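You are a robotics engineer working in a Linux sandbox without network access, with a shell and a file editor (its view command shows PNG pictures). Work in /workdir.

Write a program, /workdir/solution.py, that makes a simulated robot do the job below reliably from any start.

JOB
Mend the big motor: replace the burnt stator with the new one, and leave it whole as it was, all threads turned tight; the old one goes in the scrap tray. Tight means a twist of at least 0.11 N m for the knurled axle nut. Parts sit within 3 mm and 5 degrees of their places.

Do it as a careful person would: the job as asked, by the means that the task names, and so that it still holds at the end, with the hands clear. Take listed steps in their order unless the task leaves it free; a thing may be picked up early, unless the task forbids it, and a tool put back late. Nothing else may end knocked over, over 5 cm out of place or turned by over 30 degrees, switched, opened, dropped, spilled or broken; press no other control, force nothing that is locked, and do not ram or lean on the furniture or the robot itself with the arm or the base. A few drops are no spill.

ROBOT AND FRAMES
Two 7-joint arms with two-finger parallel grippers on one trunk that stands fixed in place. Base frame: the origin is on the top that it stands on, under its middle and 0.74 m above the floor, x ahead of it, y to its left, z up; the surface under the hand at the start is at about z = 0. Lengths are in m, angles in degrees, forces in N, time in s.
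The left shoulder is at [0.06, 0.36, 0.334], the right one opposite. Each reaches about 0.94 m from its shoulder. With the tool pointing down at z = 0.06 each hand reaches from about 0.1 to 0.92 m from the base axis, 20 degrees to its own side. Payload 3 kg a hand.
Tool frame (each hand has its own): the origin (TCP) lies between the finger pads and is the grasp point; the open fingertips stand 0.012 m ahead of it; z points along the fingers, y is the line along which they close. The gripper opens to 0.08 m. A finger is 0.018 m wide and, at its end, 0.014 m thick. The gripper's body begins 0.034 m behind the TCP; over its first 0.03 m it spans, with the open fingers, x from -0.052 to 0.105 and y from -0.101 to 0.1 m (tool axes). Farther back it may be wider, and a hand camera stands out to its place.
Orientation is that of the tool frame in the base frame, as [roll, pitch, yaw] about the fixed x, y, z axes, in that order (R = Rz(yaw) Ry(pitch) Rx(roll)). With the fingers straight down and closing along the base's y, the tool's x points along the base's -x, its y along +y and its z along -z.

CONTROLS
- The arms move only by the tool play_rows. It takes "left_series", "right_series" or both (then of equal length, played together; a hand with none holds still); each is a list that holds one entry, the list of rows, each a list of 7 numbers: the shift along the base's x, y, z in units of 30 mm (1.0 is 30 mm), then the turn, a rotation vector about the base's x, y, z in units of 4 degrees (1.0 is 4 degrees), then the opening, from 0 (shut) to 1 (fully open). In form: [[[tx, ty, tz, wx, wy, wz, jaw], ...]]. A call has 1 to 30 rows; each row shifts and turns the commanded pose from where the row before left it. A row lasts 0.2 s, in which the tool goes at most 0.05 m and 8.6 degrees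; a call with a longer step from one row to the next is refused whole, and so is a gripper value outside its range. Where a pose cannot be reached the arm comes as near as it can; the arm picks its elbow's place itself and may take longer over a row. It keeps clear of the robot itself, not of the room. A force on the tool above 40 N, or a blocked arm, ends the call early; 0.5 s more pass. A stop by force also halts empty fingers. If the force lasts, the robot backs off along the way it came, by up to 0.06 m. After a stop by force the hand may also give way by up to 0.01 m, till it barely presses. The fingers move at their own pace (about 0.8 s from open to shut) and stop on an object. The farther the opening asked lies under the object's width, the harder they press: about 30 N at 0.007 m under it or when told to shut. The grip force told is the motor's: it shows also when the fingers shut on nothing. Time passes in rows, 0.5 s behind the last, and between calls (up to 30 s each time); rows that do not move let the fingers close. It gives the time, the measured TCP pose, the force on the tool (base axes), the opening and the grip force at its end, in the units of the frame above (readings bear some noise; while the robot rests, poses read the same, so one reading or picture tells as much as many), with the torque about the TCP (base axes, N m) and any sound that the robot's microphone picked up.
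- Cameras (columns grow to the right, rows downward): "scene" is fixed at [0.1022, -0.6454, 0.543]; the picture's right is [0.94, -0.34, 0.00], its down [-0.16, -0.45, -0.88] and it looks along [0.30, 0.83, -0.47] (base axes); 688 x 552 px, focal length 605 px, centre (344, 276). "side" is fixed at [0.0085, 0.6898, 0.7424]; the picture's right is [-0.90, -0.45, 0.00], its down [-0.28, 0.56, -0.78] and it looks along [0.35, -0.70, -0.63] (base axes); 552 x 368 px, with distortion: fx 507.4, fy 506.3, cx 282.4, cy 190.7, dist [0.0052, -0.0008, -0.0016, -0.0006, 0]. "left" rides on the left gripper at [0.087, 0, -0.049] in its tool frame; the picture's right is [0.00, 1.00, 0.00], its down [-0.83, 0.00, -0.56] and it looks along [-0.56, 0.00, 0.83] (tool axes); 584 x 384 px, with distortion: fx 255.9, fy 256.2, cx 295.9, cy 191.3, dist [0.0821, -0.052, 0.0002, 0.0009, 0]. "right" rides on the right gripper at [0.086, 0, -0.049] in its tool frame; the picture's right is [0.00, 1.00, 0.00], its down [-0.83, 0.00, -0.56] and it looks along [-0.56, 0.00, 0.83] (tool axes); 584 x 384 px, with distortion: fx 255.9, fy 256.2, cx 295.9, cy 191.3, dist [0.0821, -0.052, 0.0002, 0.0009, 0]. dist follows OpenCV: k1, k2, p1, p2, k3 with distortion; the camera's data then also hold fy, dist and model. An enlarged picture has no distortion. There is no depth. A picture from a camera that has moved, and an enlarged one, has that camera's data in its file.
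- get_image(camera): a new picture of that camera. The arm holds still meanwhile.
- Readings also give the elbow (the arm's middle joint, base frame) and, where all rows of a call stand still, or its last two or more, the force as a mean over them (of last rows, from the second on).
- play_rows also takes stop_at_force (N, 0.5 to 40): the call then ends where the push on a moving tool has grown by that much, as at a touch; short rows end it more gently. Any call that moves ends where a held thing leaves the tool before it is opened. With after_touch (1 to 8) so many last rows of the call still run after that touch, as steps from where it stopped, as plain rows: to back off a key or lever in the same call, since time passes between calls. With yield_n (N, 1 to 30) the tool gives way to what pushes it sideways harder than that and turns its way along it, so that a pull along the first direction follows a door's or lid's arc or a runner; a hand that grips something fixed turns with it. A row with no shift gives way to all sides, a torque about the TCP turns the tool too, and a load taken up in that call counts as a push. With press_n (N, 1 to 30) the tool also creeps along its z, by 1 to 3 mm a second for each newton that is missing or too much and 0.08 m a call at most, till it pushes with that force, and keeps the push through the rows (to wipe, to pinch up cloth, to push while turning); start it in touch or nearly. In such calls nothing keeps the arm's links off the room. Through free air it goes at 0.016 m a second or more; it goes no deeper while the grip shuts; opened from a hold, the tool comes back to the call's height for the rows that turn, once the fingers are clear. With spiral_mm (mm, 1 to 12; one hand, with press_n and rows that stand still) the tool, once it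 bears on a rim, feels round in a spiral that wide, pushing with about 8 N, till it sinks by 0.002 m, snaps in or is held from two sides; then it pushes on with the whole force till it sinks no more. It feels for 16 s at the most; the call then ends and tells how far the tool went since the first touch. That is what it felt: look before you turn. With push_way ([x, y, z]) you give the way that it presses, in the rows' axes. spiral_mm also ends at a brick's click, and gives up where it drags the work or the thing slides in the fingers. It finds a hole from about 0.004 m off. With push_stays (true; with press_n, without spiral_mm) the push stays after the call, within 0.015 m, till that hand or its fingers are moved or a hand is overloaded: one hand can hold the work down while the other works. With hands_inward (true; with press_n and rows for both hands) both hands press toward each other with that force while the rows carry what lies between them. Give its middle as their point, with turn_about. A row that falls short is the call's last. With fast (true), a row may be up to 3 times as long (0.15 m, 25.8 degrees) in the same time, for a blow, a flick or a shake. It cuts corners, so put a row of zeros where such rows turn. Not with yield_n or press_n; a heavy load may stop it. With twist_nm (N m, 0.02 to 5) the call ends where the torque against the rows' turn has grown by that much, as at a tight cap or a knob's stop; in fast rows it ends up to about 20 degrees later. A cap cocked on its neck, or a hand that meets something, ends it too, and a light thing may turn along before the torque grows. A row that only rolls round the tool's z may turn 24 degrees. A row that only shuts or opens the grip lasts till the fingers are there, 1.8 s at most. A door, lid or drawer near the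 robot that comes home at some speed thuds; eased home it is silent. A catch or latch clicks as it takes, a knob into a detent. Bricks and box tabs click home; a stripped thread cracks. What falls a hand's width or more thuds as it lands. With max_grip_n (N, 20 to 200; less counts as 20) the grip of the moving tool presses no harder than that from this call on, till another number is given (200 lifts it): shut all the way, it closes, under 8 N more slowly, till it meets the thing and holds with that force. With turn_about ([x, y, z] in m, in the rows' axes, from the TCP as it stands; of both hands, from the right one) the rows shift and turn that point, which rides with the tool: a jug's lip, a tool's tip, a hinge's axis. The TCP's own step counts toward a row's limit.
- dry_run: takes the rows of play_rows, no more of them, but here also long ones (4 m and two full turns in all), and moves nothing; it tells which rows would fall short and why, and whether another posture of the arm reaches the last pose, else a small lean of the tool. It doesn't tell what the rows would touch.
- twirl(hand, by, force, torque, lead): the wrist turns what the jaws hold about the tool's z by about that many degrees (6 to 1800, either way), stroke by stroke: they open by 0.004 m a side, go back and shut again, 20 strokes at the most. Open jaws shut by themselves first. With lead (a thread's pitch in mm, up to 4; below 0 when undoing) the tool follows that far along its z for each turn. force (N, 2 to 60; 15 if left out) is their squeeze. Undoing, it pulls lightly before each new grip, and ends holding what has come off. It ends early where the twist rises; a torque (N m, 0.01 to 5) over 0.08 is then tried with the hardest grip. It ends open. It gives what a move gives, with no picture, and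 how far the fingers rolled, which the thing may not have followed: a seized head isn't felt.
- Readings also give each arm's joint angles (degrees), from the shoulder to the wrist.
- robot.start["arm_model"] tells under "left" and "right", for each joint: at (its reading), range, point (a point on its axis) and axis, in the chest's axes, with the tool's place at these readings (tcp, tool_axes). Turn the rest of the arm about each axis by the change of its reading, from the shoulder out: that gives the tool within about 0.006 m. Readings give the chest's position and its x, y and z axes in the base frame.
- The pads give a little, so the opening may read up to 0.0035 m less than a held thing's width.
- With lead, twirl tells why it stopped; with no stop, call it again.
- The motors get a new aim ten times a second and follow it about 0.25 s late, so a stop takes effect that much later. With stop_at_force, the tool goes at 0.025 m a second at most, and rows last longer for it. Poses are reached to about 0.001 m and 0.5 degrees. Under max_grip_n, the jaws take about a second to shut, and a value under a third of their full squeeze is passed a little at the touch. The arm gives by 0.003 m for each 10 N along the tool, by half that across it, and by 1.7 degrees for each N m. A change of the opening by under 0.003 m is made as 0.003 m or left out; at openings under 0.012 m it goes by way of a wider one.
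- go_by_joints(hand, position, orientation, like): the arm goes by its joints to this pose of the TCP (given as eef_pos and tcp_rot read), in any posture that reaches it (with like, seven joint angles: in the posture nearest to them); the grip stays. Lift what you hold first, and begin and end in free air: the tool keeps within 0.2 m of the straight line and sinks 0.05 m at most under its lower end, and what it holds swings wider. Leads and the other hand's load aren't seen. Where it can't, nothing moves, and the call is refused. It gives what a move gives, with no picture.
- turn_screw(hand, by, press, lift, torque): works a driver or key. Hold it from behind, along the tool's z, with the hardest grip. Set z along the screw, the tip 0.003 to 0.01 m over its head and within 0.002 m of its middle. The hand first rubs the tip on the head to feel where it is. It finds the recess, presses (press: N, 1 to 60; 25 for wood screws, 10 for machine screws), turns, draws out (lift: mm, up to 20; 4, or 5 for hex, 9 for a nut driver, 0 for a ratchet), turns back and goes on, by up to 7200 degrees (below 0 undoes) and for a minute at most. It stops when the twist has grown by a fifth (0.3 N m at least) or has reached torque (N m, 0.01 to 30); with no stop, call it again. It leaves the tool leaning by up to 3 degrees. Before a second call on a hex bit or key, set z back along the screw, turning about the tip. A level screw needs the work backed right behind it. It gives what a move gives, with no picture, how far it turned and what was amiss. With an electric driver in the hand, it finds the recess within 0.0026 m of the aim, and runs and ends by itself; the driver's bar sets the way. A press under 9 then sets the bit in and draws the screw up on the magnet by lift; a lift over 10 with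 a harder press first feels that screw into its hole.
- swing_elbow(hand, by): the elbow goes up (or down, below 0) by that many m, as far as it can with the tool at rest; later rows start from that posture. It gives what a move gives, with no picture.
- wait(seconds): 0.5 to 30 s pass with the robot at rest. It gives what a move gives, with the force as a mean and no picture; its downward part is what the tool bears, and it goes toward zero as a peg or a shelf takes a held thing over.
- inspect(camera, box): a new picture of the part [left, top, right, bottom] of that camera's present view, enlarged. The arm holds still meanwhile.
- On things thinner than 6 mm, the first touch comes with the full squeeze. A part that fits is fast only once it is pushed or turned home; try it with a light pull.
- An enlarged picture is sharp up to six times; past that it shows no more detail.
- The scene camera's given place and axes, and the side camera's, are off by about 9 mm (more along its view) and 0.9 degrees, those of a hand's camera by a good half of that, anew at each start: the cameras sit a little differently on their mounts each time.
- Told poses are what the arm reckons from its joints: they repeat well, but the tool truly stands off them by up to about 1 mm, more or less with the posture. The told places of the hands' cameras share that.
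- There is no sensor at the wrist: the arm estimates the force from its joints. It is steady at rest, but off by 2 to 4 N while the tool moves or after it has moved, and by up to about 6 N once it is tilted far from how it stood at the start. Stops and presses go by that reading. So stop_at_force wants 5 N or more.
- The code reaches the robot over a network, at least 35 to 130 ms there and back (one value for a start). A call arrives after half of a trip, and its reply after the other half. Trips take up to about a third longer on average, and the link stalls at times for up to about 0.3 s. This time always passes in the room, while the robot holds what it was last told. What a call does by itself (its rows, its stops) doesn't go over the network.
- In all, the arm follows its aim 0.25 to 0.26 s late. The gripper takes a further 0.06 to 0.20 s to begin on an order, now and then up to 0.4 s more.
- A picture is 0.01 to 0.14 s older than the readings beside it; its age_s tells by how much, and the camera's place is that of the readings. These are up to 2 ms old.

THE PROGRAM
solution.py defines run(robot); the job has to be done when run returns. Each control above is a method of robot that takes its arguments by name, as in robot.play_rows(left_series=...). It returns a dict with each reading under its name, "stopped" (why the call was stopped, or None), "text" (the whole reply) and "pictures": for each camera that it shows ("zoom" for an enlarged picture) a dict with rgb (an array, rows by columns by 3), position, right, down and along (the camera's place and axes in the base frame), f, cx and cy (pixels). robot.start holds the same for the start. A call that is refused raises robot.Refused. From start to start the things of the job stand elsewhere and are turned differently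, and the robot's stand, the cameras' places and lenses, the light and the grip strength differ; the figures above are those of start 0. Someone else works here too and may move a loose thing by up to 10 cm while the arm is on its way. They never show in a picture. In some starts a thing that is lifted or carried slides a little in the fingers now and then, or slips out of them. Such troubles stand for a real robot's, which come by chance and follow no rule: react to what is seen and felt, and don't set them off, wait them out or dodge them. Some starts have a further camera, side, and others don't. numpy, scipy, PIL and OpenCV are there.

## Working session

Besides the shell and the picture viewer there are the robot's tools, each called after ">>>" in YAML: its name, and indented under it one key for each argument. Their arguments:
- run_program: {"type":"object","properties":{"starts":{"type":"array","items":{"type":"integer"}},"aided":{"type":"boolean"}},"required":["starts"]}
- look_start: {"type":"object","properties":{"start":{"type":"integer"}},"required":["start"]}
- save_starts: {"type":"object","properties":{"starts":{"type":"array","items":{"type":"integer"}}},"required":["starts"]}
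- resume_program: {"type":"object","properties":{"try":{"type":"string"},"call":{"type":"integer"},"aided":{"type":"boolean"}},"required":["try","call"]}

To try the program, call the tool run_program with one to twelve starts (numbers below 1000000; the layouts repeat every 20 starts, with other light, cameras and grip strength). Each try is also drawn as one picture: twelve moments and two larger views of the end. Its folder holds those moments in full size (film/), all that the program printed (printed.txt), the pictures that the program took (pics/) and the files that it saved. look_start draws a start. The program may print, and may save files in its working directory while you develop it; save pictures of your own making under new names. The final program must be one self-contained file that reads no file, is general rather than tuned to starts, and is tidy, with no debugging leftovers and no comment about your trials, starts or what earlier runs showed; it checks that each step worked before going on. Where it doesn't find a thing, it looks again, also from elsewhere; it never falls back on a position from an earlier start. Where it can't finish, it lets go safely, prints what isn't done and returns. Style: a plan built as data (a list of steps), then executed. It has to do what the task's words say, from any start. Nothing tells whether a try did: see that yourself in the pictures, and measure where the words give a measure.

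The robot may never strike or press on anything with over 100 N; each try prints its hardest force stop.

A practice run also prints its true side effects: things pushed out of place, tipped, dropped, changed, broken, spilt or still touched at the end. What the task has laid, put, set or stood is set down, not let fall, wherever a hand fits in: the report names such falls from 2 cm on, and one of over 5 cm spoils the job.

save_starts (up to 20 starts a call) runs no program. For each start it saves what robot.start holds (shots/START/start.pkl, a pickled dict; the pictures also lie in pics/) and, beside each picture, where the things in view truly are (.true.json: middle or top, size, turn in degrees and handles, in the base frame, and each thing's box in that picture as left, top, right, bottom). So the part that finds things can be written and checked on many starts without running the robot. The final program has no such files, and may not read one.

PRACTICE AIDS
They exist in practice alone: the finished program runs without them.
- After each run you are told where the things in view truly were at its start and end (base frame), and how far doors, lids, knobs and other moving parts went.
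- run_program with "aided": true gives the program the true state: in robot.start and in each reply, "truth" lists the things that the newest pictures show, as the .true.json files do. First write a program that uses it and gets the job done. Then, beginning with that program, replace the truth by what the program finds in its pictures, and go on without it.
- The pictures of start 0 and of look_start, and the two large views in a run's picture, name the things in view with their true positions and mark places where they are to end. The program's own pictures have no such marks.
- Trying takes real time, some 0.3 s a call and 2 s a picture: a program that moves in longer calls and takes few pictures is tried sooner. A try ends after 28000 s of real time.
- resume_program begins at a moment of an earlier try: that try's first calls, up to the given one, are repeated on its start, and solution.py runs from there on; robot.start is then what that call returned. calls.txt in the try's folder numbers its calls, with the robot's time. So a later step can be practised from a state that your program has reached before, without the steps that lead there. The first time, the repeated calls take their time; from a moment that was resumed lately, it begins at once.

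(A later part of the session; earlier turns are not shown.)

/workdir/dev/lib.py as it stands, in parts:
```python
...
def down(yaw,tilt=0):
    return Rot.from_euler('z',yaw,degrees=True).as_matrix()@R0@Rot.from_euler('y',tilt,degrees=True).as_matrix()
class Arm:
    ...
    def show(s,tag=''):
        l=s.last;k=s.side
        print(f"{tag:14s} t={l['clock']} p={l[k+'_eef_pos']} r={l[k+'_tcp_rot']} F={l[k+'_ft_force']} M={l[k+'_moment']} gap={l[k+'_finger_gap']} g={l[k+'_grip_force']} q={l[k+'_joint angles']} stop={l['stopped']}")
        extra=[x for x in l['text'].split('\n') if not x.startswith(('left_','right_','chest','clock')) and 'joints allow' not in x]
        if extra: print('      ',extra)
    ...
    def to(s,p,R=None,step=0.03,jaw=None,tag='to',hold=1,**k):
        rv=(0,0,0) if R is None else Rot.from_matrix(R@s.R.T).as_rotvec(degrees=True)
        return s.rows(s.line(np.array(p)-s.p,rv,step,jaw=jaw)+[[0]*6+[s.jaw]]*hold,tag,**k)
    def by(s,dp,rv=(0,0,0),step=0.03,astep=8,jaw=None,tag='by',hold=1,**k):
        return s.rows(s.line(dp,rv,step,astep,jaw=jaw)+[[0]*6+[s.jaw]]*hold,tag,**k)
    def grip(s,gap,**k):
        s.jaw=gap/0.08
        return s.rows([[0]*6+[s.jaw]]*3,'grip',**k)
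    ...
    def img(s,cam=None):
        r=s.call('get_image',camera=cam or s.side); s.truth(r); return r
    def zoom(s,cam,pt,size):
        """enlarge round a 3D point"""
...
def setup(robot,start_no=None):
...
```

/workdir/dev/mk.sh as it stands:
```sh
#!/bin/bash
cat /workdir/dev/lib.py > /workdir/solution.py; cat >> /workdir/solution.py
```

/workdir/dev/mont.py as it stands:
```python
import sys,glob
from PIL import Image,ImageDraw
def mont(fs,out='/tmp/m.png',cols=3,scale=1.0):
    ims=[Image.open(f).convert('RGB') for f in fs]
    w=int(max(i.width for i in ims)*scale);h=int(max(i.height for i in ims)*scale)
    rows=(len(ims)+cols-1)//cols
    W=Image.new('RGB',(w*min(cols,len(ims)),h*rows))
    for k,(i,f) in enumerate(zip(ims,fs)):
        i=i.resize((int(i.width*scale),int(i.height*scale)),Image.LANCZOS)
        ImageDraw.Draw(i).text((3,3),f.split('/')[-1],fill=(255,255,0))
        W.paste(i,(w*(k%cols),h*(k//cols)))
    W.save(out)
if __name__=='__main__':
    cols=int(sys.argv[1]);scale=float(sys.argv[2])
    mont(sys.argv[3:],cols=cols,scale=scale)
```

```bash
cd /workdir; tail -2 runs/007_start7/calls.txt; dev/mk.sh <<'E'
def run(robot):
    L,R=setup(robot,7)
    M=np.array([0.291,0.0775,0])
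    R.jaw=0
    R.by([0,0,0.02],[0,0,-200])
    R.to(M+[0,0,0.16],down(90))
    R.zoom('right',R.p+[0,0,-0.025],0.08)
    def park(xy,h,gap):
        R.to([*xy,0.16],down(90))
        R.to([*xy,h+0.008],down(90))
        R.by([0,0,-0.012],step=0.002,stop_at_force=5)
        R.grip(gap)
        R.by([0,0,0.05])
        R.zoom('right',[*xy,0.008],0.06)
        R.to([*xy,0.16],down(90))
    def take(z,gap,n=40):
        R.to(M+[0,0,0.15],down(90),jaw=gap/0.08)
        R.zoom('right',M+[0,0,0.085],0.08)
        R.zoom('scene',M+[0,0,0.085],0.08)
        R.to(M+[0,0,z],down(90),step=0.01,stop_at_force=8)
        R.grip(0,max_grip_n=n)
        for i in range(3): R.by([0,0,0.003],hold=2)
        R.to(M+[0,0,0.16],step=0.01)
        R.zoom('right',R.p+[0,0,-0.025],0.08)
    park([0.40,0.12],0.0145,0.04)
    take(0.1035,0.035)
    park([0.40,0.05],0.0185,0.035)
    take(0.087,0.07)
    park([0.29,-0.05],0.037,0.07)
    take(0.0835,0.04)
    park([0.38,-0.02],0.0125,0.04)
    R.to(M+[0,0,0.15],down(90),jaw=0.8)
    R.zoom('right',M+[0,0,0.085],0.08)
    R.zoom('scene',M+[0,0,0.085],0.08)
    R.to(M+[0,0,0.085],down(90),step=0.01,stop_at_force=8)
    R.by([0,0,-0.02],step=0.002,stop_at_force=6)
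    R.zoom('scene',M+[0,0,0.085],0.08)
    R.zoom('side',M+[0,0,0.085],0.08)
    R.by([0,0,0.07])
E
```

```text
42 217.9 s play_rows
43 218.2 s inspect
```

>>> resume_program:
  try: "007_start7"
  call: 42
  aided: true

```text
start 7: the program ran to its end; ended at 311 s after 69 calls; force stops 2, the hardest at 40 N; side effects: none; picture: runs/008_start7/film.png
truly, at the start (base frame, m): new stator middle [0.246, 0.199, 0.007], turned -68.0 degrees; motor bell middle [0.291, 0.078, 0.07], turned -90.0 degrees; large black propeller middle [0.291, 0.077, 0.108], turned -90.0 degrees; lift scrap top [0.291, -0.17, 0.004], turned 78.0 degrees; motor leaflet middle [0.561, 0.057, 0.133], turned -110.0 degrees; scrap tray middle [0.291, -0.17, 0.014], turned 78.0 degrees
truly, at the end (base frame, m): new stator middle [0.246, 0.199, 0.007], turned -68.0 degrees; brass collar middle [0.291, 0.078, 0.067], turned -89.0 degrees; ball bearing middle [0.38, -0.019, 0.004], turned -92.0 degrees; motor bell middle [0.29, -0.05, 0.02], turned -94.0 degrees; red spacer middle [0.4, 0.05, 0.007], turned -90.0 degrees; knurled axle nut middle [0.4, 0.121, 0.006], turned 76.0 degrees; large black propeller middle [0.371, 0.301, 0.024], turned -89.0 degrees; burnt stator middle [0.291, 0.078, 0.056], turned -89.0 degrees; lift scrap top [0.291, -0.17, 0.004], turned 78.0 degrees; motor leaflet middle [0.563, 0.056, 0.133], turned -110.0 degrees; scrap tray middle [0.291, -0.17, 0.014], turned 78.0 degrees
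0.1] gap=0.0227 g=36.5 q=[9.5, 26.6, 31.2, 139.7, -39.0, 21.6, -15.1] stop=stopped in row 4 (right hand): the force on the tool changed by as much as was asked; the commanded pose now lies on the row's line, as far along as the tool got
       ['stops so far: 2, the hardest at 40 N', "stopped in row 4 (right hand): the force on the tool changed by as much as was asked; the commanded pose now lies on the row's line, as far along as the tool got"]
grip           t=298.2 p=[0.38, -0.0184, 0.0445] r=[180.0, 0.0, -90.0] F=[-0.1, 0.3, 0.5] M=[-0.07, -0.03, 0.05] gap=0.0397 g=0.1 q=[9.4, 26.6, 31.3, 139.7, -39.0, 21.6, -15.1] stop=None
       ['stops so far: 2, the hardest at 40 N']
by             t=299.4 p=[0.3797, -0.0186, 0.0937] r=[180.0, 0.0, -90.1] F=[0.8, 0.0, -1.5] M=[0.08, 0.02, 0.02] gap=0.0397 g=0.1 q=[2.0, 18.7, 40.9, 142.2, -28.3, 26.2, -22.9] stop=None
       ['stops so far: 2, the hardest at 40 N']
   T ball bearing [0.38, -0.019, 0.004] [0.024, 0.024, 0.008] -92.0 0 [0.0, 0.008]
to             t=301.1 p=[0.3807, -0.0202, 0.1605] r=[179.9, 0.0, -90.1] F=[2.3, 1.5, 0.9] M=[-0.14, 0.24, -0.09] gap=0.0397 g=0.0 q=[-7.3, 5.7, 53.1, 143.5, -8.1, 33.3, -37.5] stop=None
       ['stops so far: 2, the hardest at 40 N']
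to             t=302.9 p=[0.2913, 0.0772, 0.1497] r=[180.0, -0.2, -89.7] F=[0.6, -1.8, -0.3] M=[0.24, 0.03, 0.1] gap=0.0637 g=0.0 q=[8.7, 14.3, 52.0, 137.8, -20.0, 35.1, -13.9] stop=None
       ['stops so far: 2, the hardest at 40 N']
to             t=306.6 p=[0.2914, 0.0768, 0.0853] r=[179.8, 0.1, -90.0] F=[1.8, -0.8, 1.4] M=[0.1, 0.27, 0.12] gap=0.0637 g=0.0 q=[17.5, 24.4, 40.6, 136.5, -33.6, 28.7, -4.2] stop=None
       ['stops so far: 2, the hardest at 40 N']
by             t=309.1 p=[0.2915, 0.0769, 0.0736] r=[179.8, 0.1, -90.1] F=[-0.6, -1.2, -1.7] M=[0.13, -0.02, -0.04] gap=0.0637 g=0.0 q=[19.2, 26.1, 38.5, 136.0, -35.7, 27.6, -2.7] stop=stopped in row 9 (right hand): the force on the tool changed by as much as was asked; the commanded pose now lies on the row's line, as far along as the tool got
       ['stops so far: 2, the hardest at 40 N', "stopped in row 9 (right hand): the force on the tool changed by as much as was asked; the commanded pose now lies on the row's line, as far along as the tool got"]
by             t=310.8 p=[0.291, 0.0771, 0.1427] r=[179.8, 0.1, -90.1] F=[2.0, 0.2, -1.0] M=[0.01, 0.23, -0.02] gap=0.0637 g=0.0 q=[9.9, 15.4, 50.5, 137.9, -21.1, 33.9, -12.9] stop=None
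       ['stops so far: 2, the hardest at 40 N']
```

```bash
cd /workdir; sed -i "s/and 'joints allow' not in x\]/and 'joints allow' not in x and not x.startswith('stop')]/" dev/lib.py; grep -v "stops so far" runs/008_start7/printed.txt | cut -c1-260; python3 dev/mont.py 4 0.75 $(ls runs/008_start7/pics/*.png | tail -n +1)
```

```text
by             t=223.9 p=[0.291, 0.0777, 0.1762] r=[179.7, -0.8, -89.6] F=[2.1, 0.1, -1.1] M=[-0.07, 0.2, -0.03] gap=0.0208 g=35.4 q=[13.1, 8.4, 48.7, 137.2, -10.3, 38.6, -20.8] stop=None
to             t=224.9 p=[0.2908, 0.0781, 0.1596] r=[-180.0, -0.2, -90.1] F=[-0.3, -1.0, -0.4] M=[0.2, -0.01, 0.14] gap=0.0208 g=35.5 q=[14.3, 11.1, 47.0, 137.8, -14.2, 35.6, -17.6] stop=None
   T new stator [0.246, 0.199, 0.007] [0.041, 0.041, 0.014] -68.0 0 [0.0, 0.014]
   T motor bell [0.291, 0.077, 0.07] [0.05, 0.05, 0.04] -90.0 0 [0.05, 0.09]
   T red spacer [0.291, 0.077, 0.092] [0.016, 0.016, 0.014] -90.0 0 [0.085, 0.099]
   T knurled axle nut [0.291, 0.079, 0.151] [0.022, 0.022, 0.012] 76.0 0 [0.145, 0.158]
   T large black propeller [0.371, 0.301, 0.024] [0.254, 0.038, 0.047] -89.0 0 [0.0, 0.047]
   T burnt stator [0.291, 0.078, 0.056] [0.041, 0.041, 0.014] -90.0 0 [0.049, 0.063]
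to             t=226.7 p=[0.4004, 0.12, 0.1592] r=[-179.9, 0.3, -90.0] F=[0.9, -1.1, 0.3] M=[0.08, 0.04, -0.02] gap=0.0208 g=35.1 q=[17.1, 25.5, 38.7, 118.3, -23.1, 43.3, -19.8] stop=None
to             t=228.5 p=[0.3994, 0.1198, 0.0234] r=[-180.0, 0.1, -90.1] F=[1.5, 0.6, 0.2] M=[-0.07, 0.19, -0.02] gap=0.0208 g=35.2 q=[26.0, 41.5, 27.1, 115.1, -35.2, 31.5, -12.0] stop=None
by             t=230.4 p=[0.3993, 0.1195, 0.0137] r=[-180.0, 0.1, -90.0] F=[0.6, 0.8, 1.4] M=[-0.14, 0.07, 0.05] gap=0.0208 g=36.3 q=[26.7, 42.7, 26.3, 114.6, -35.8, 30.8, -11.5] stop=stopped in row 6 (right hand): the force on the tool changed by as much as w
       ["stopped in row 6 (right hand): the force on the tool changed by as much as was asked; the commanded pose now lies on the row's line, as far along as the tool got"]
grip           t=232.1 p=[0.3993, 0.1195, 0.0137] r=[-180.0, 0.1, -90.1] F=[0.9, 0.8, 1.0] M=[-0.14, 0.07, 0.06] gap=0.0397 g=0.0 q=[26.7, 42.7, 26.3, 114.6, -35.8, 30.8, -11.5] stop=None
by             t=233.3 p=[0.3995, 0.1198, 0.0636] r=[-180.0, 0.1, -90.1] F=[0.7, 0.5, -0.1] M=[-0.08, 0.11, 0.02] gap=0.0397 g=0.1 q=[23.5, 36.5, 30.5, 116.9, -31.7, 34.7, -14.2] stop=None
   T knurled axle nut [0.4, 0.121, 0.006] [0.022, 0.022, 0.012] 76.0 0 [0.0, 0.012]
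to             t=235.0 p=[0.3996, 0.1197, 0.1601] r=[179.8, -0.3, -90.0] F=[0.8, -0.8, -0.4] M=[0.02, 0.0, -0.03] gap=0.0397 g=0.1 q=[17.8, 25.4, 38.1, 117.9, -22.2, 44.2, -20.4] stop=None
to             t=236.7 p=[0.2913, 0.0773, 0.1498] r=[-179.8, -0.2, -90.1] F=[1.3, 0.0, 0.5] M=[-0.05, 0.09, -0.02] gap=0.0349 g=0.0 q=[16.6, 12.2, 44.4, 138.1, -15.8, 34.2, -16.4] stop=None
   T brass collar [0.291, 0.078, 0.067] [0.02, 0.02, 0.008] -90.0 0 [0.063, 0.071]
to             t=239.6 p=[0.2903, 0.0775, 0.1035] r=[-180.0, 0.3, -90.1] F=[1.1, 1.9, 1.6] M=[-0.19, 0.09, -0.03] gap=0.0349 g=0.1 q=[21.3, 19.6, 38.0, 137.7, -25.3, 28.7, -9.7] stop=None
grip           t=241.4 p=[0.2904, 0.0774, 0.1035] r=[-180.0, 0.3, -90.1] F=[1.1, 1.9, 1.5] M=[-0.2, 0.08, -0.02] gap=0.0147 g=36.6 q=[21.3, 19.6, 38.0, 137.7, -25.3, 28.7, -9.7] stop=None
by             t=242.7 p=[0.2903, 0.0774, 0.1065] r=[-180.0, 0.3, -90.2] F=[0.5, 0.7, -0.3] M=[-0.11, -0.04, -0.06] gap=0.0147 g=36.8 q=[21.0, 19.2, 38.5, 137.8, -24.7, 29.0, -10.2] stop=None
by             t=243.9 p=[0.2904, 0.0774, 0.1093] r=[-180.0, 0.3, -90.1] F=[1.3, 0.4, -1.0] M=[-0.06, 0.15, -0.02] gap=0.0147 g=36.2 q=[20.6, 18.7, 38.9, 137.9, -24.1, 29.3, -10.6] stop=None
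by             t=245.1 p=[0.2904, 0.0773, 0.1122] r=[-180.0, 0.3, -90.1] F=[1.5, -0.1, -2.0] M=[0.05, 0.12, -0.05] gap=0.0147 g=35.7 q=[20.3, 18.3, 39.4, 137.9, -23.5, 29.6, -11.0] stop=None
to             t=246.9 p=[0.2905, 0.0771, 0.1606] r=[-180.0, 0.3, -90.1] F=[-0.6, -0.4, -1.7] M=[0.04, -0.14, -0.02] gap=0.0147 g=35.7 q=[15.5, 10.2, 45.7, 138.3, -12.7, 34.9, -18.7] stop=None
   T red spacer [0.291, 0.077, 0.149] [0.016, 0.016, 0.014] -90.0 0 [0.142, 0.156]
to             t=248.7 p=[0.4003, 0.0501, 0.1604] r=[-179.9, 0.3, -90.1] F=[0.0, 0.7, -0.6] M=[-0.05, -0.12, 0.05] gap=0.0147 g=36.3 q=[10.4, 16.1, 39.4, 130.4, -16.4, 37.9, -28.1] stop=None
to             t=250.5 p=[0.4003, 0.0497, 0.0466] r=[179.0, -0.3, -89.6] F=[1.7, -1.1, 2.9] M=[0.24, 0.3, 0.01] gap=0.0147 g=36.0 q=[17.9, 32.4, 29.2, 127.4, -32.3, 28.3, -17.9] stop=stopped in row 6 (right hand): the force on the tool passed its limit at 40 N
by             t=251.8 p=[0.3999, 0.0502, 0.0464] r=[178.7, -0.3, -89.3] F=[0.9, 0.0, 2.2] M=[-0.05, 0.1, 0.04] gap=0.0147 g=35.6 q=[17.8, 32.6, 29.4, 127.2, -32.0, 28.7, -18.5] stop=stopped in row 3 (right hand): the force on the tool changed by as much as wa
grip           t=253.4 p=[0.3999, 0.0501, 0.0468] r=[178.9, -0.1, -89.8] F=[1.1, 0.7, 2.1] M=[-0.1, 0.06, -0.03] gap=0.0346 g=0.1 q=[17.8, 32.5, 29.3, 127.4, -32.1, 28.2, -18.0] stop=None
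by             t=254.6 p=[0.4006, 0.0495, 0.0963] r=[179.2, -0.2, -89.8] F=[2.7, -1.1, -0.9] M=[0.18, 0.27, 0.01] gap=0.0346 g=0.1 q=[13.7, 25.6, 34.6, 129.3, -26.2, 32.7, -21.9] stop=None
   T motor bell [0.29, 0.078, 0.07] [0.05, 0.05, 0.04] -94.0 0 [0.05, 0.09]
   T red spacer [0.4, 0.05, 0.007] [0.016, 0.016, 0.014] -90.0 0 [0.0, 0.014]
to             t=256.2 p=[0.3992, 0.0506, 0.1595] r=[179.8, 0.1, -89.7] F=[0.6, -0.5, -0.2] M=[0.06, 0.1, 0.01] gap=0.0346 g=0.0 q=[9.1, 16.7, 40.9, 130.2, -17.3, 38.4, -27.7] stop=None
to             t=257.8 p=[0.2912, 0.0773, 0.1501] r=[-179.5, 0.2, -90.4] F=[1.3, -0.2, -0.2] M=[0.06, 0.13, 0.04] gap=0.0698 g=0.0 q=[16.0, 12.1, 44.9, 138.3, -16.2, 33.7, -15.9] stop=None
   T brass collar [0.291, 0.078, 0.067] [0.02, 0.02, 0.008] -89.0 0 [0.063, 0.071]
   T burnt stator [0.291, 0.078, 0.056] [0.041, 0.041, 0.014] -89.0 0 [0.049, 0.063]
to             t=261.4 p=[0.2916, 0.0771, 0.0871] r=[179.9, 0.0, -89.9] F=[1.7, -0.4, 0.3] M=[-0.04, 0.29, 0.08] gap=0.0698 g=0.1 q=[22.7, 22.4, 36.0, 136.9, -28.7, 27.7, -7.7] stop=None
grip           t=263.0 p=[0.2913, 0.0771, 0.0871] r=[179.9, 0.0, -89.9] F=[1.9, -0.2, 0.7] M=[-0.04, 0.35, 0.03] gap=0.0493 g=35.2 q=[22.7, 22.4, 36.0, 136.9, -28.7, 27.7, -7.6] stop=None
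by             t=264.2 p=[0.2912, 0.0771, 0.0891] r=[179.9, 0.0, -89.9] F=[2.3, 0.6, -1.7] M=[-0.18, 0.37, 0.03] gap=0.0493 g=36.3 q=[22.4, 22.1, 36.3, 137.0, -28.3, 27.9, -7.9] stop=None
by             t=265.5 p=[0.2913, 0.0775, 0.0927] r=[179.9, 0.0, -89.9] F=[1.3, 0.2, -2.3] M=[-0.11, 0.14, -0.03] gap=0.0493 g=36.5 q=[22.1, 21.6, 36.9, 137.1, -27.7, 28.2, -8.4] stop=None
by             t=266.7 p=[0.2911, 0.0774, 0.0958] r=[179.9, 0.0, -89.9] F=[1.1, 0.1, -2.4] M=[-0.01, 0.11, -0.06] gap=0.0493 g=35.8 q=[21.7, 21.1, 37.3, 137.2, -27.1, 28.5, -8.8] stop=None
to             t=268.9 p=[0.2906, 0.0771, 0.1594] r=[179.9, 0.0, -89.9] F=[1.1, -0.4, -3.6] M=[0.03, 0.1, -0.04] gap=0.0493 g=35.4 q=[15.1, 10.6, 46.2, 138.1, -13.2, 35.3, -18.5] stop=None
   T ball bearing [0.291, 0.078, 0.076] [0.024, 0.024, 0.008] -92.0 0 [0.072, 0.08]
   T motor bell [0.291, 0.077, 0.142] [0.05, 0.05, 0.04] -94.0 0 [0.122, 0.162]
to             t=270.9 p=[0.2909, -0.0497, 0.1606] r=[179.9, -0.1, -89.9] F=[1.7, 1.0, -1.6] M=[-0.16, 0.14, -0.07] gap=0.0493 g=36.0 q=[12.6, -11.2, 43.5, 158.0, 15.1, 31.2, -47.5] stop=None
to             t=272.6 p=[0.2895, -0.05, 0.0455] r=[180.0, -0.1, -89.9] F=[1.0, 0.5, -0.4] M=[-0.08, -0.04, -0.06] gap=0.0493 g=35.5 q=[18.3, 17.3, 26.6, 154.6, -38.3, 12.6, -8.6] stop=None
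by             t=274.3 p=[0.2899, -0.0503, 0.0377] r=[179.9, -0.2, -89.9] F=[-0.3, -1.8, 0.4] M=[0.03, -0.04, -0.02] gap=0.0493 g=35.1 q=[20.3, 18.8, 24.1, 153.9, -40.8, 11.8, -6.6] stop=stopped in row 5 (right hand): the force on the tool changed by as much a
grip           t=275.7 p=[0.2899, -0.0503, 0.0377] r=[179.9, -0.2, -89.9] F=[-0.2, -1.3, -0.2] M=[0.03, -0.09, -0.03] gap=0.0701 g=0.1 q=[20.3, 18.9, 24.0, 153.9, -40.8, 11.7, -6.6] stop=None
by             t=276.9 p=[0.2903, -0.0498, 0.0878] r=[-180.0, -0.1, -89.9] F=[0.2, -0.8, 0.1] M=[0.08, 0.1, -0.06] gap=0.0701 g=0.0 q=[6.3, 8.0, 42.9, 157.7, -18.7, 17.4, -23.3] stop=None
   T motor bell [0.29, -0.05, 0.02] [0.05, 0.05, 0.04] -94.0 0 [0.0, 0.04]
to             t=278.5 p=[0.2896, -0.0501, 0.1601] r=[179.9, -0.1, -89.9] F=[1.1, -0.3, -2.2] M=[-0.03, 0.13, 0.03] gap=0.0701 g=0.0 q=[7.5, -12.3, 49.3, 158.0, 18.0, 31.5, -49.4] stop=None
to             t=280.3 p=[0.2915, 0.077, 0.1495] r=[-179.7, 0.1, -90.0] F=[1.0, -0.9, -0.1] M=[0.05, 0.07, 0.02] gap=0.0403 g=0.0 q=[9.7, 13.9, 50.9, 138.1, -19.6, 34.4, -13.8] stop=None
to             t=284.1 p=[0.2903, 0.0783, 0.0843] r=[179.9, 0.0, -90.1] F=[2.1, -1.1, 1.2] M=[0.13, 0.19, 0.12] gap=0.0403 g=0.0 q=[18.6, 24.4, 39.8, 136.4, -33.2, 28.6, -4.2] stop=None
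grip           t=285.8 p=[0.2903, 0.0783, 0.0843] r=[179.9, 0.0, -90.1] F=[2.1, -1.1, 1.2] M=[0.12, 0.18, 0.12] gap=0.0227 g=35.4 q=[18.6, 24.4, 39.7, 136.4, -33.3, 28.6, -4.2] stop=None
by             t=287.0 p=[0.2903, 0.0782, 0.0869] r=[179.9, 0.0, -90.1] F=[1.8, -1.0, 0.2] M=[0.08, 0.15, 0.04] gap=0.0227 g=36.3 q=[18.3, 24.0, 40.2, 136.5, -32.8, 28.8, -4.5] stop=None
by             t=288.2 p=[0.2902, 0.0781, 0.0896] r=[179.9, 0.0, -90.1] F=[1.6, -1.4, -0.2] M=[0.15, 0.2, 0.0] gap=0.0227 g=36.0 q=[18.0, 23.6, 40.6, 136.6, -32.2, 29.0, -4.9] stop=None
by             t=289.4 p=[0.2903, 0.0783, 0.0932] r=[179.9, 0.0, -90.1] F=[1.9, -1.4, -0.5] M=[-0.02, 0.28, -0.06] gap=0.0227 g=35.7 q=[17.5, 23.1, 41.2, 136.7, -31.6, 29.3, -5.4] stop=None
to             t=291.7 p=[0.2908, 0.0768, 0.1596] r=[179.9, 0.0, -90.1] F=[-0.7, 0.8, -2.2] M=[-0.06, -0.13, 0.07] gap=0.0227 g=35.9 q=[6.8, 12.6, 54.2, 138.0, -17.4, 35.8, -15.4] stop=None
   T ball bearing [0.291, 0.076, 0.151] [0.024, 0.024, 0.008] -92.0 0 [0.147, 0.155]
to             t=293.6 p=[0.3796, -0.02, 0.1606] r=[179.9, 0.1, -90.1] F=[-1.3, 1.3, -1.0] M=[-0.25, -0.08, -0.01] gap=0.0227 g=36.0 q=[-6.9, 5.6, 52.8, 143.6, -7.9, 33.3, -37.5] stop=None
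to             t=295.3 p=[0.3802, -0.0188, 0.047] r=[179.9, 0.0, -90.0] F=[0.2, -0.8, 0.5] M=[0.08, -0.01, 0.08] gap=0.0227 g=35.8 q=[8.9, 26.3, 31.9, 139.8, -38.4, 21.9, -15.6] stop=stopped in row 6 (right hand): the force on the tool passed its limit at 40 N
by             t=296.7 p=[0.38, -0.0183, 0.0445] r=[180.0, 0.0, -90.1] F=[-0.4, 0.8, 0.8] M=[-0.1, -0.07, 0.1] gap=0.0227 g=36.5 q=[9.5, 26.6, 31.2, 139.7, -39.0, 21.6, -15.1] stop=stopped in row 4 (right hand): the force on the tool changed by as much as was 
grip           t=298.2 p=[0.38, -0.0184, 0.0445] r=[180.0, 0.0, -90.0] F=[-0.1, 0.3, 0.5] M=[-0.07, -0.03, 0.05] gap=0.0397 g=0.1 q=[9.4, 26.6, 31.3, 139.7, -39.0, 21.6, -15.1] stop=None
by             t=299.4 p=[0.3797, -0.0186, 0.0937] r=[180.0, 0.0, -90.1] F=[0.8, 0.0, -1.5] M=[0.08, 0.02, 0.02] gap=0.0397 g=0.1 q=[2.0, 18.7, 40.9, 142.2, -28.3, 26.2, -22.9] stop=None
   T ball bearing [0.38, -0.019, 0.004] [0.024, 0.024, 0.008] -92.0 0 [0.0, 0.008]
to             t=301.1 p=[0.3807, -0.0202, 0.1605] r=[179.9, 0.0, -90.1] F=[2.3, 1.5, 0.9] M=[-0.14, 0.24, -0.09] gap=0.0397 g=0.0 q=[-7.3, 5.7, 53.1, 143.5, -8.1, 33.3, -37.5] stop=None
to             t=302.9 p=[0.2913, 0.0772, 0.1497] r=[180.0, -0.2, -89.7] F=[0.6, -1.8, -0.3] M=[0.24, 0.03, 0.1] gap=0.0637 g=0.0 q=[8.7, 14.3, 52.0, 137.8, -20.0, 35.1, -13.9] stop=None
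to             t=306.6 p=[0.2914, 0.0768, 0.0853] r=[179.8, 0.1, -90.0] F=[1.8, -0.8, 1.4] M=[0.1, 0.27, 0.12] gap=0.0637 g=0.0 q=[17.5, 24.4, 40.6, 136.5, -33.6, 28.7, -4.2] stop=None
by             t=309.1 p=[0.2915, 0.0769, 0.0736] r=[179.8, 0.1, -90.1] F=[-0.6, -1.2, -1.7] M=[0.13, -0.02, -0.04] gap=0.0637 g=0.0 q=[19.2, 26.1, 38.5, 136.0, -35.7, 27.6, -2.7] stop=stopped in row 9 (right hand): the force on the tool changed by as much as 
by             t=310.8 p=[0.291, 0.0771, 0.1427] r=[179.8, 0.1, -90.1] F=[2.0, 0.2, -1.0] M=[0.01, 0.23, -0.02] gap=0.0637 g=0.0 q=[9.9, 15.4, 50.5, 137.9, -21.1, 33.9, -12.9] stop=None
```

View /tmp/m.png

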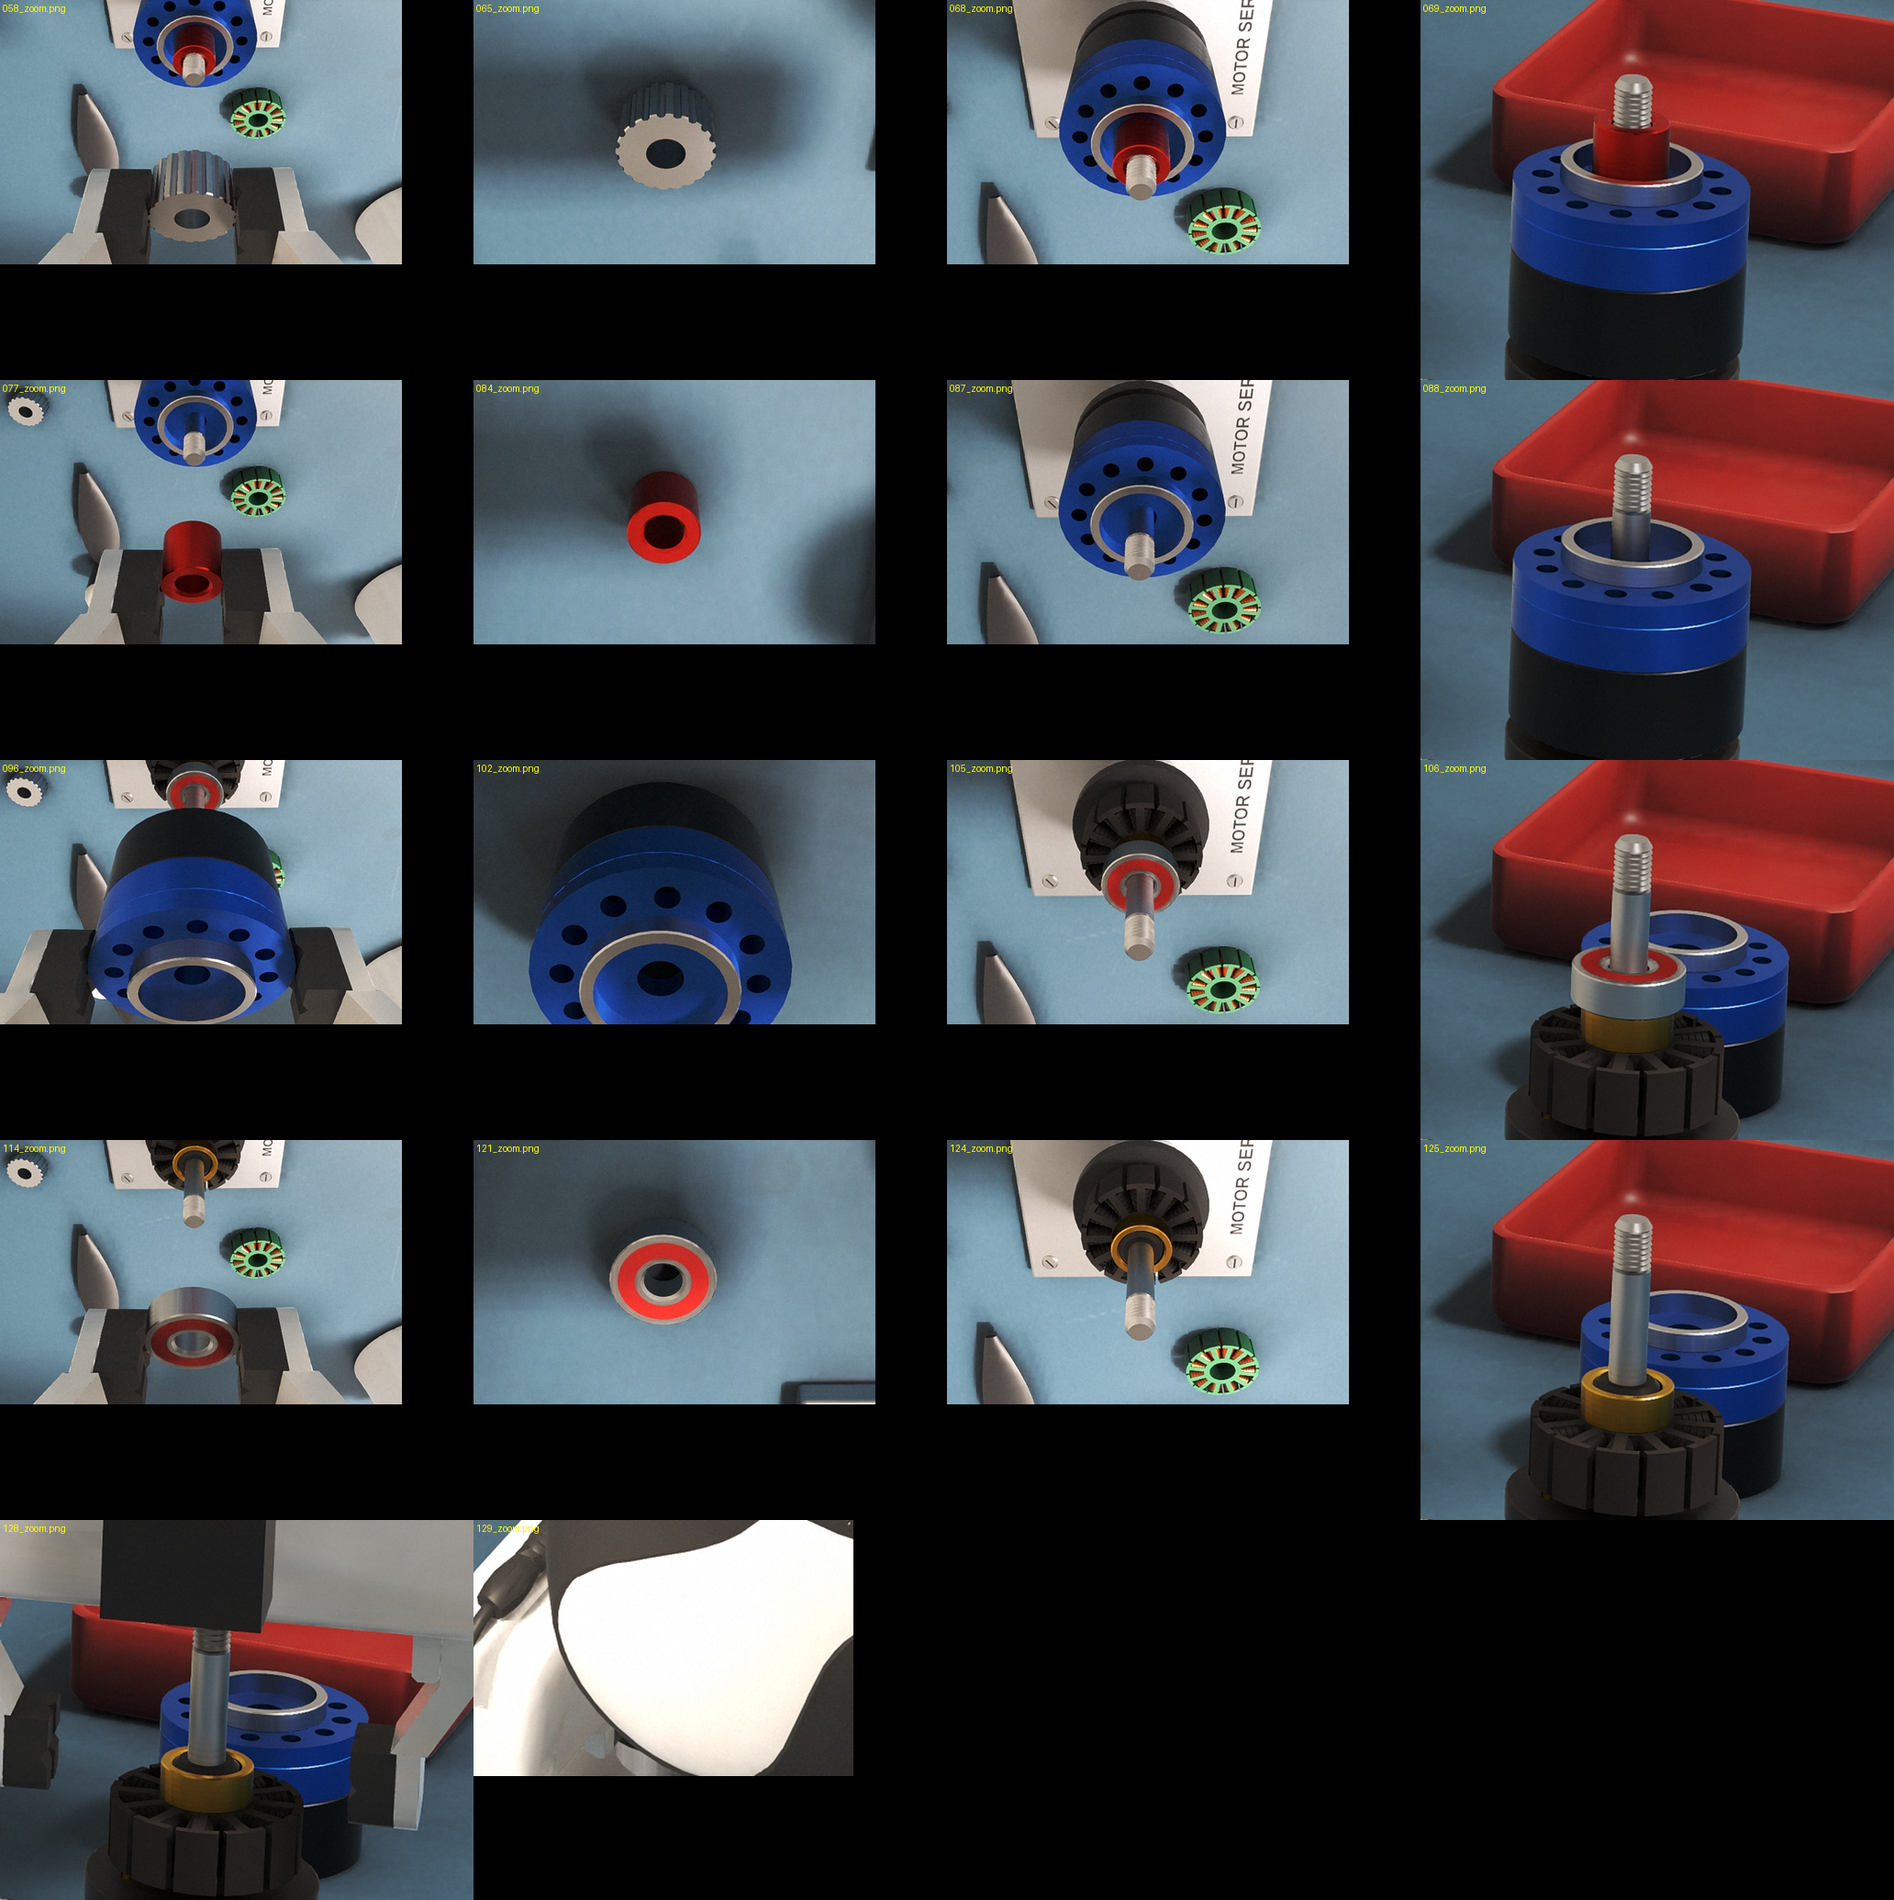

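```bash
cd /workdir; tail -2 runs/008_start7/calls.txt; python3 - <<'E'
s=open('dev/lib.py').read()
s=s.replace("""stop={l['stopped']}")""","""stop={(l['stopped'] or '')[:70]}")""").replace(""" q={l[k+'_joint angles']}""",""" q={[int(x) for x in l[k+'_joint angles']]}""")
open('dev/lib.py','w').write(s)
E
dev/mk.sh <<'E'
def run(robot):
    L,R=setup(robot,7)
    M=np.array([0.291,0.0775,0])
    R.jaw=0.5
    R.to(M+[0,0,0.077],down(90),step=0.01,stop_at_force=8)
    R.grip(0,max_grip_n=40)
    for i in range(2): R.by([0,0,0.003],hold=2)
    R.to(M+[0,0,0.16],step=0.01)
    R.zoom('right',R.p+[0,0,-0.025],0.08)
    xy=[0.20,-0.05]
    R.to([*xy,0.16],down(90))
    R.to([*xy,0.022],down(90))
    R.by([0,0,-0.012],step=0.002,stop_at_force=5)
    R.grip(0.04)
    R.by([0,0,0.05])
    R.zoom('right',[*xy,0.008],0.06)
    R.to([*xy,0.16],down(90))
    R.to(M+[0,0,0.15],down(90),jaw=0.8)
    R.to(M+[0,0,0.15],down(90,-38))
    R.img()
    R.to(M+[0,0,0.10],down(90,-38),step=0.01,stop_at_force=8)
    R.zoom('right',M+[0,0,0.063],0.06)
    R.to(M+[0,0,0.068],down(90,-38),step=0.01,stop_at_force=8)
    R.zoom('scene',M+[0,0,0.085],0.1)
    R.img()
    R.grip(0,max_grip_n=40)
    for i in range(4): R.by([0,0,0.002],hold=2)
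    R.zoom('scene',M+[0,0,0.05],0.05)
    R.to(M+[0,0,0.15],step=0.01)
    R.zoom('right',M+[0,0,0.12],0.08)
    R.zoom('scene',M+[0,0,0.05],0.05)
    R.zoom('scene',M+[0,0,0.14],0.08)
E
```

```text
110 309.3 s inspect
111 310.8 s play_rows
```

>>> resume_program:
  try: "008_start7"
  call: 111
  aided: true

```text
start 7: the program ran to its end; ended at 351 s after 31 calls; force stops 2, the hardest at 40 N; side effects: lift stator burnt is still touched; picture: runs/009_start7/film.png
truly, at the start (base frame, m): new stator middle [0.246, 0.199, 0.007], turned -68.0 degrees; motor bell middle [0.291, 0.078, 0.07], turned -90.0 degrees; large black propeller middle [0.291, 0.077, 0.108], turned -90.0 degrees; lift scrap top [0.291, -0.17, 0.004], turned 78.0 degrees; motor leaflet middle [0.561, 0.057, 0.133], turned -110.0 degrees; scrap tray middle [0.291, -0.17, 0.014], turned 78.0 degrees
truly, at the end (base frame, m): new stator middle [0.246, 0.199, 0.007], turned -68.0 degrees; brass collar middle [0.2, -0.051, 0.004], turned -91.0 degrees; ball bearing middle [0.38, -0.019, 0.004], turned -92.0 degrees; motor bell middle [0.29, -0.05, 0.02], turned -94.0 degrees; red spacer middle [0.4, 0.05, 0.007], turned -90.0 degrees; knurled axle nut middle [0.4, 0.121, 0.006], turned 76.0 degrees; large black propeller middle [0.371, 0.301, 0.024], turned -89.0 degrees; burnt stator middle [0.291, 0.078, 0.138], turned -89.0 degrees; lift scrap top [0.291, -0.17, 0.004], turned 78.0 degrees; motor leaflet middle [0.563, 0.056, 0.133], turned -110.0 degrees; scrap tray middle [0.291, -0.17, 0.014], turned 78.0 degrees
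p=[0.1991, -0.0508, 0.0142] r=[-179.7, 0.1, -90.0] F=[2.0, 1.4, 0.4] M=[-0.04, 0.0, 0.02] gap=0.04 g=0.1 q=[29, 22, 21, 155, -70, 8, 29] stop=
by             t=329.6 p=[0.2001, -0.0505, 0.0642] r=[-179.7, 0.1, -90.0] F=[-0.7, 0.2, -1.8] M=[-0.03, -0.1, 0.11] gap=0.04 g=0.1 q=[11, 10, 43, 163, -39, 11, 4] stop=
   T brass collar [0.2, -0.051, 0.004] [0.02, 0.02, 0.008] -91.0 0 [0.0, 0.008]
to             t=331.9 p=[0.1999, -0.0502, 0.1603] r=[-179.9, 0.0, -89.8] F=[1.2, -0.1, 0.3] M=[-0.22, 0.04, -0.01] gap=0.04 g=0.1 q=[14, -27, 60, 164, 40, 37, -52] stop=
to             t=334.1 p=[0.2908, 0.0781, 0.1499] r=[179.8, 0.1, -89.8] F=[0.1, -2.3, -0.4] M=[0.2, -0.06, 0.05] gap=0.064 g=0.0 q=[-55, -18, 119, 137, 27, 36, -47] stop=
to             t=336.0 p=[0.2914, 0.0773, 0.1503] r=[179.6, 37.9, -90.2] F=[-1.0, -0.4, 0.4] M=[-0.12, 0.13, -0.16] gap=0.064 g=0.0 q=[-74, -9, 139, 142, 107, 21, -124] stop=
to             t=339.0 p=[0.2907, 0.0779, 0.0996] r=[-180.0, 38.0, -90.2] F=[-1.6, 1.2, -0.7] M=[-0.08, 0.16, -0.21] gap=0.064 g=0.1 q=[-74, -20, 139, 140, 118, 28, -132] stop=
to             t=341.2 p=[0.2908, 0.077, 0.0684] r=[-180.0, 38.0, -90.2] F=[-1.7, 0.2, 1.2] M=[-0.29, 0.15, -0.28] gap=0.064 g=0.0 q=[-74, -26, 139, 139, 123, 33, -135] stop=
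grip           t=343.2 p=[0.2907, 0.077, 0.0684] r=[-180.0, 38.0, -90.2] F=[-1.9, 0.2, 1.3] M=[-0.28, 0.14, -0.29] gap=0.0403 g=36.1 q=[-74, -26, 139, 139, 123, 33, -135] stop=
by             t=344.5 p=[0.2908, 0.0769, 0.0697] r=[-180.0, 38.0, -90.2] F=[-1.5, 0.2, -0.6] M=[-0.21, 0.16, -0.35] gap=0.0403 g=35.8 q=[-74, -26, 139, 139, 123, 32, -135] stop=
by             t=345.7 p=[0.2908, 0.0769, 0.0718] r=[-180.0, 38.0, -90.2] F=[-1.3, 0.5, -0.9] M=[-0.26, 0.11, -0.42] gap=0.0403 g=36.3 q=[-74, -25, 138, 139, 123, 32, -135] stop=
by             t=346.9 p=[0.2908, 0.0771, 0.0734] r=[-180.0, 38.0, -90.2] F=[-1.4, 0.6, -1.4] M=[-0.19, 0.08, -0.47] gap=0.0403 g=35.6 q=[-74, -25, 138, 139, 123, 32, -134] stop=
by             t=348.1 p=[0.291, 0.077, 0.0759] r=[-180.0, 38.0, -90.2] F=[-1.8, 0.0, -1.0] M=[-0.16, -0.04, -0.4] gap=0.0403 g=35.7 q=[-74, -25, 138, 139, 122, 32, -134] stop=
   T burnt stator [0.291, 0.078, 0.063] [0.041, 0.041, 0.014] -89.0 0 [0.056, 0.071]
to             t=350.7 p=[0.291, 0.0773, 0.1503] r=[-180.0, 38.0, -90.2] F=[0.1, -0.7, -1.1] M=[-0.08, 0.23, -0.29] gap=0.0403 g=35.8 q=[-70, -10, 135, 143, 108, 21, -124] stop=
   T burnt stator [0.291, 0.078, 0.138] [0.041, 0.041, 0.014] -89.0 0 [0.131, 0.145]
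```

```bash
cd /workdir; head -9 runs/009_start7/printed.txt | cut -c1-200;  python3 dev/mont.py 3 1 $(ls runs/009_start7/pics/*.png | tail -n 10 | grep -v xx | sed -n '1,10p' | sed '6d')
```

```text
to             t=314.3 p=[0.2912, 0.0775, 0.0772] r=[179.8, 0.1, -90.1] F=[1.1, 0.7, 1.5] M=[-0.11, 0.02, 0.01] gap=0.0397 g=0.2 q=[19, 25, 38, 136, -34, 27, -3] stop=
grip           t=315.9 p=[0.2911, 0.0775, 0.0772] r=[179.8, 0.1, -90.1] F=[0.6, 0.8, 1.3] M=[-0.13, 0.01, 0.01] gap=0.0179 g=35.9 q=[19, 25, 38, 136, -34, 27, -3] stop=
by             t=317.1 p=[0.2911, 0.0778, 0.0802] r=[179.8, 0.1, -90.1] F=[0.6, 0.2, -0.9] M=[0.01, 0.0, -0.04] gap=0.0179 g=36.1 q=[18, 25, 39, 136, -34, 28, -3] stop=
by             t=318.4 p=[0.2912, 0.0777, 0.083] r=[179.8, 0.1, -90.1] F=[0.9, -0.2, -1.0] M=[0.03, 0.09, -0.08] gap=0.0179 g=36.0 q=[18, 24, 39, 136, -33, 28, -4] stop=
to             t=320.8 p=[0.2912, 0.0776, 0.1597] r=[179.8, 0.1, -90.1] F=[0.3, -1.3, -2.1] M=[0.03, 0.06, 0.02] gap=0.0179 g=36.3 q=[8, 12, 52, 137, -16, 35, -16] stop=
   T new stator [0.246, 0.199, 0.007] [0.041, 0.041, 0.014] -68.0 0 [0.0, 0.014]
   T brass collar [0.291, 0.077, 0.149] [0.02, 0.02, 0.008] -91.0 0 [0.145, 0.153]
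   T motor bell [0.29, -0.05, 0.02] [0.05, 0.05, 0.04] -94.0 0 [0.0, 0.04]
   T red spacer [0.4, 0.05, 0.007] [0.016, 0.016, 0.014] -90.0 0 [0.0, 0.014]
```

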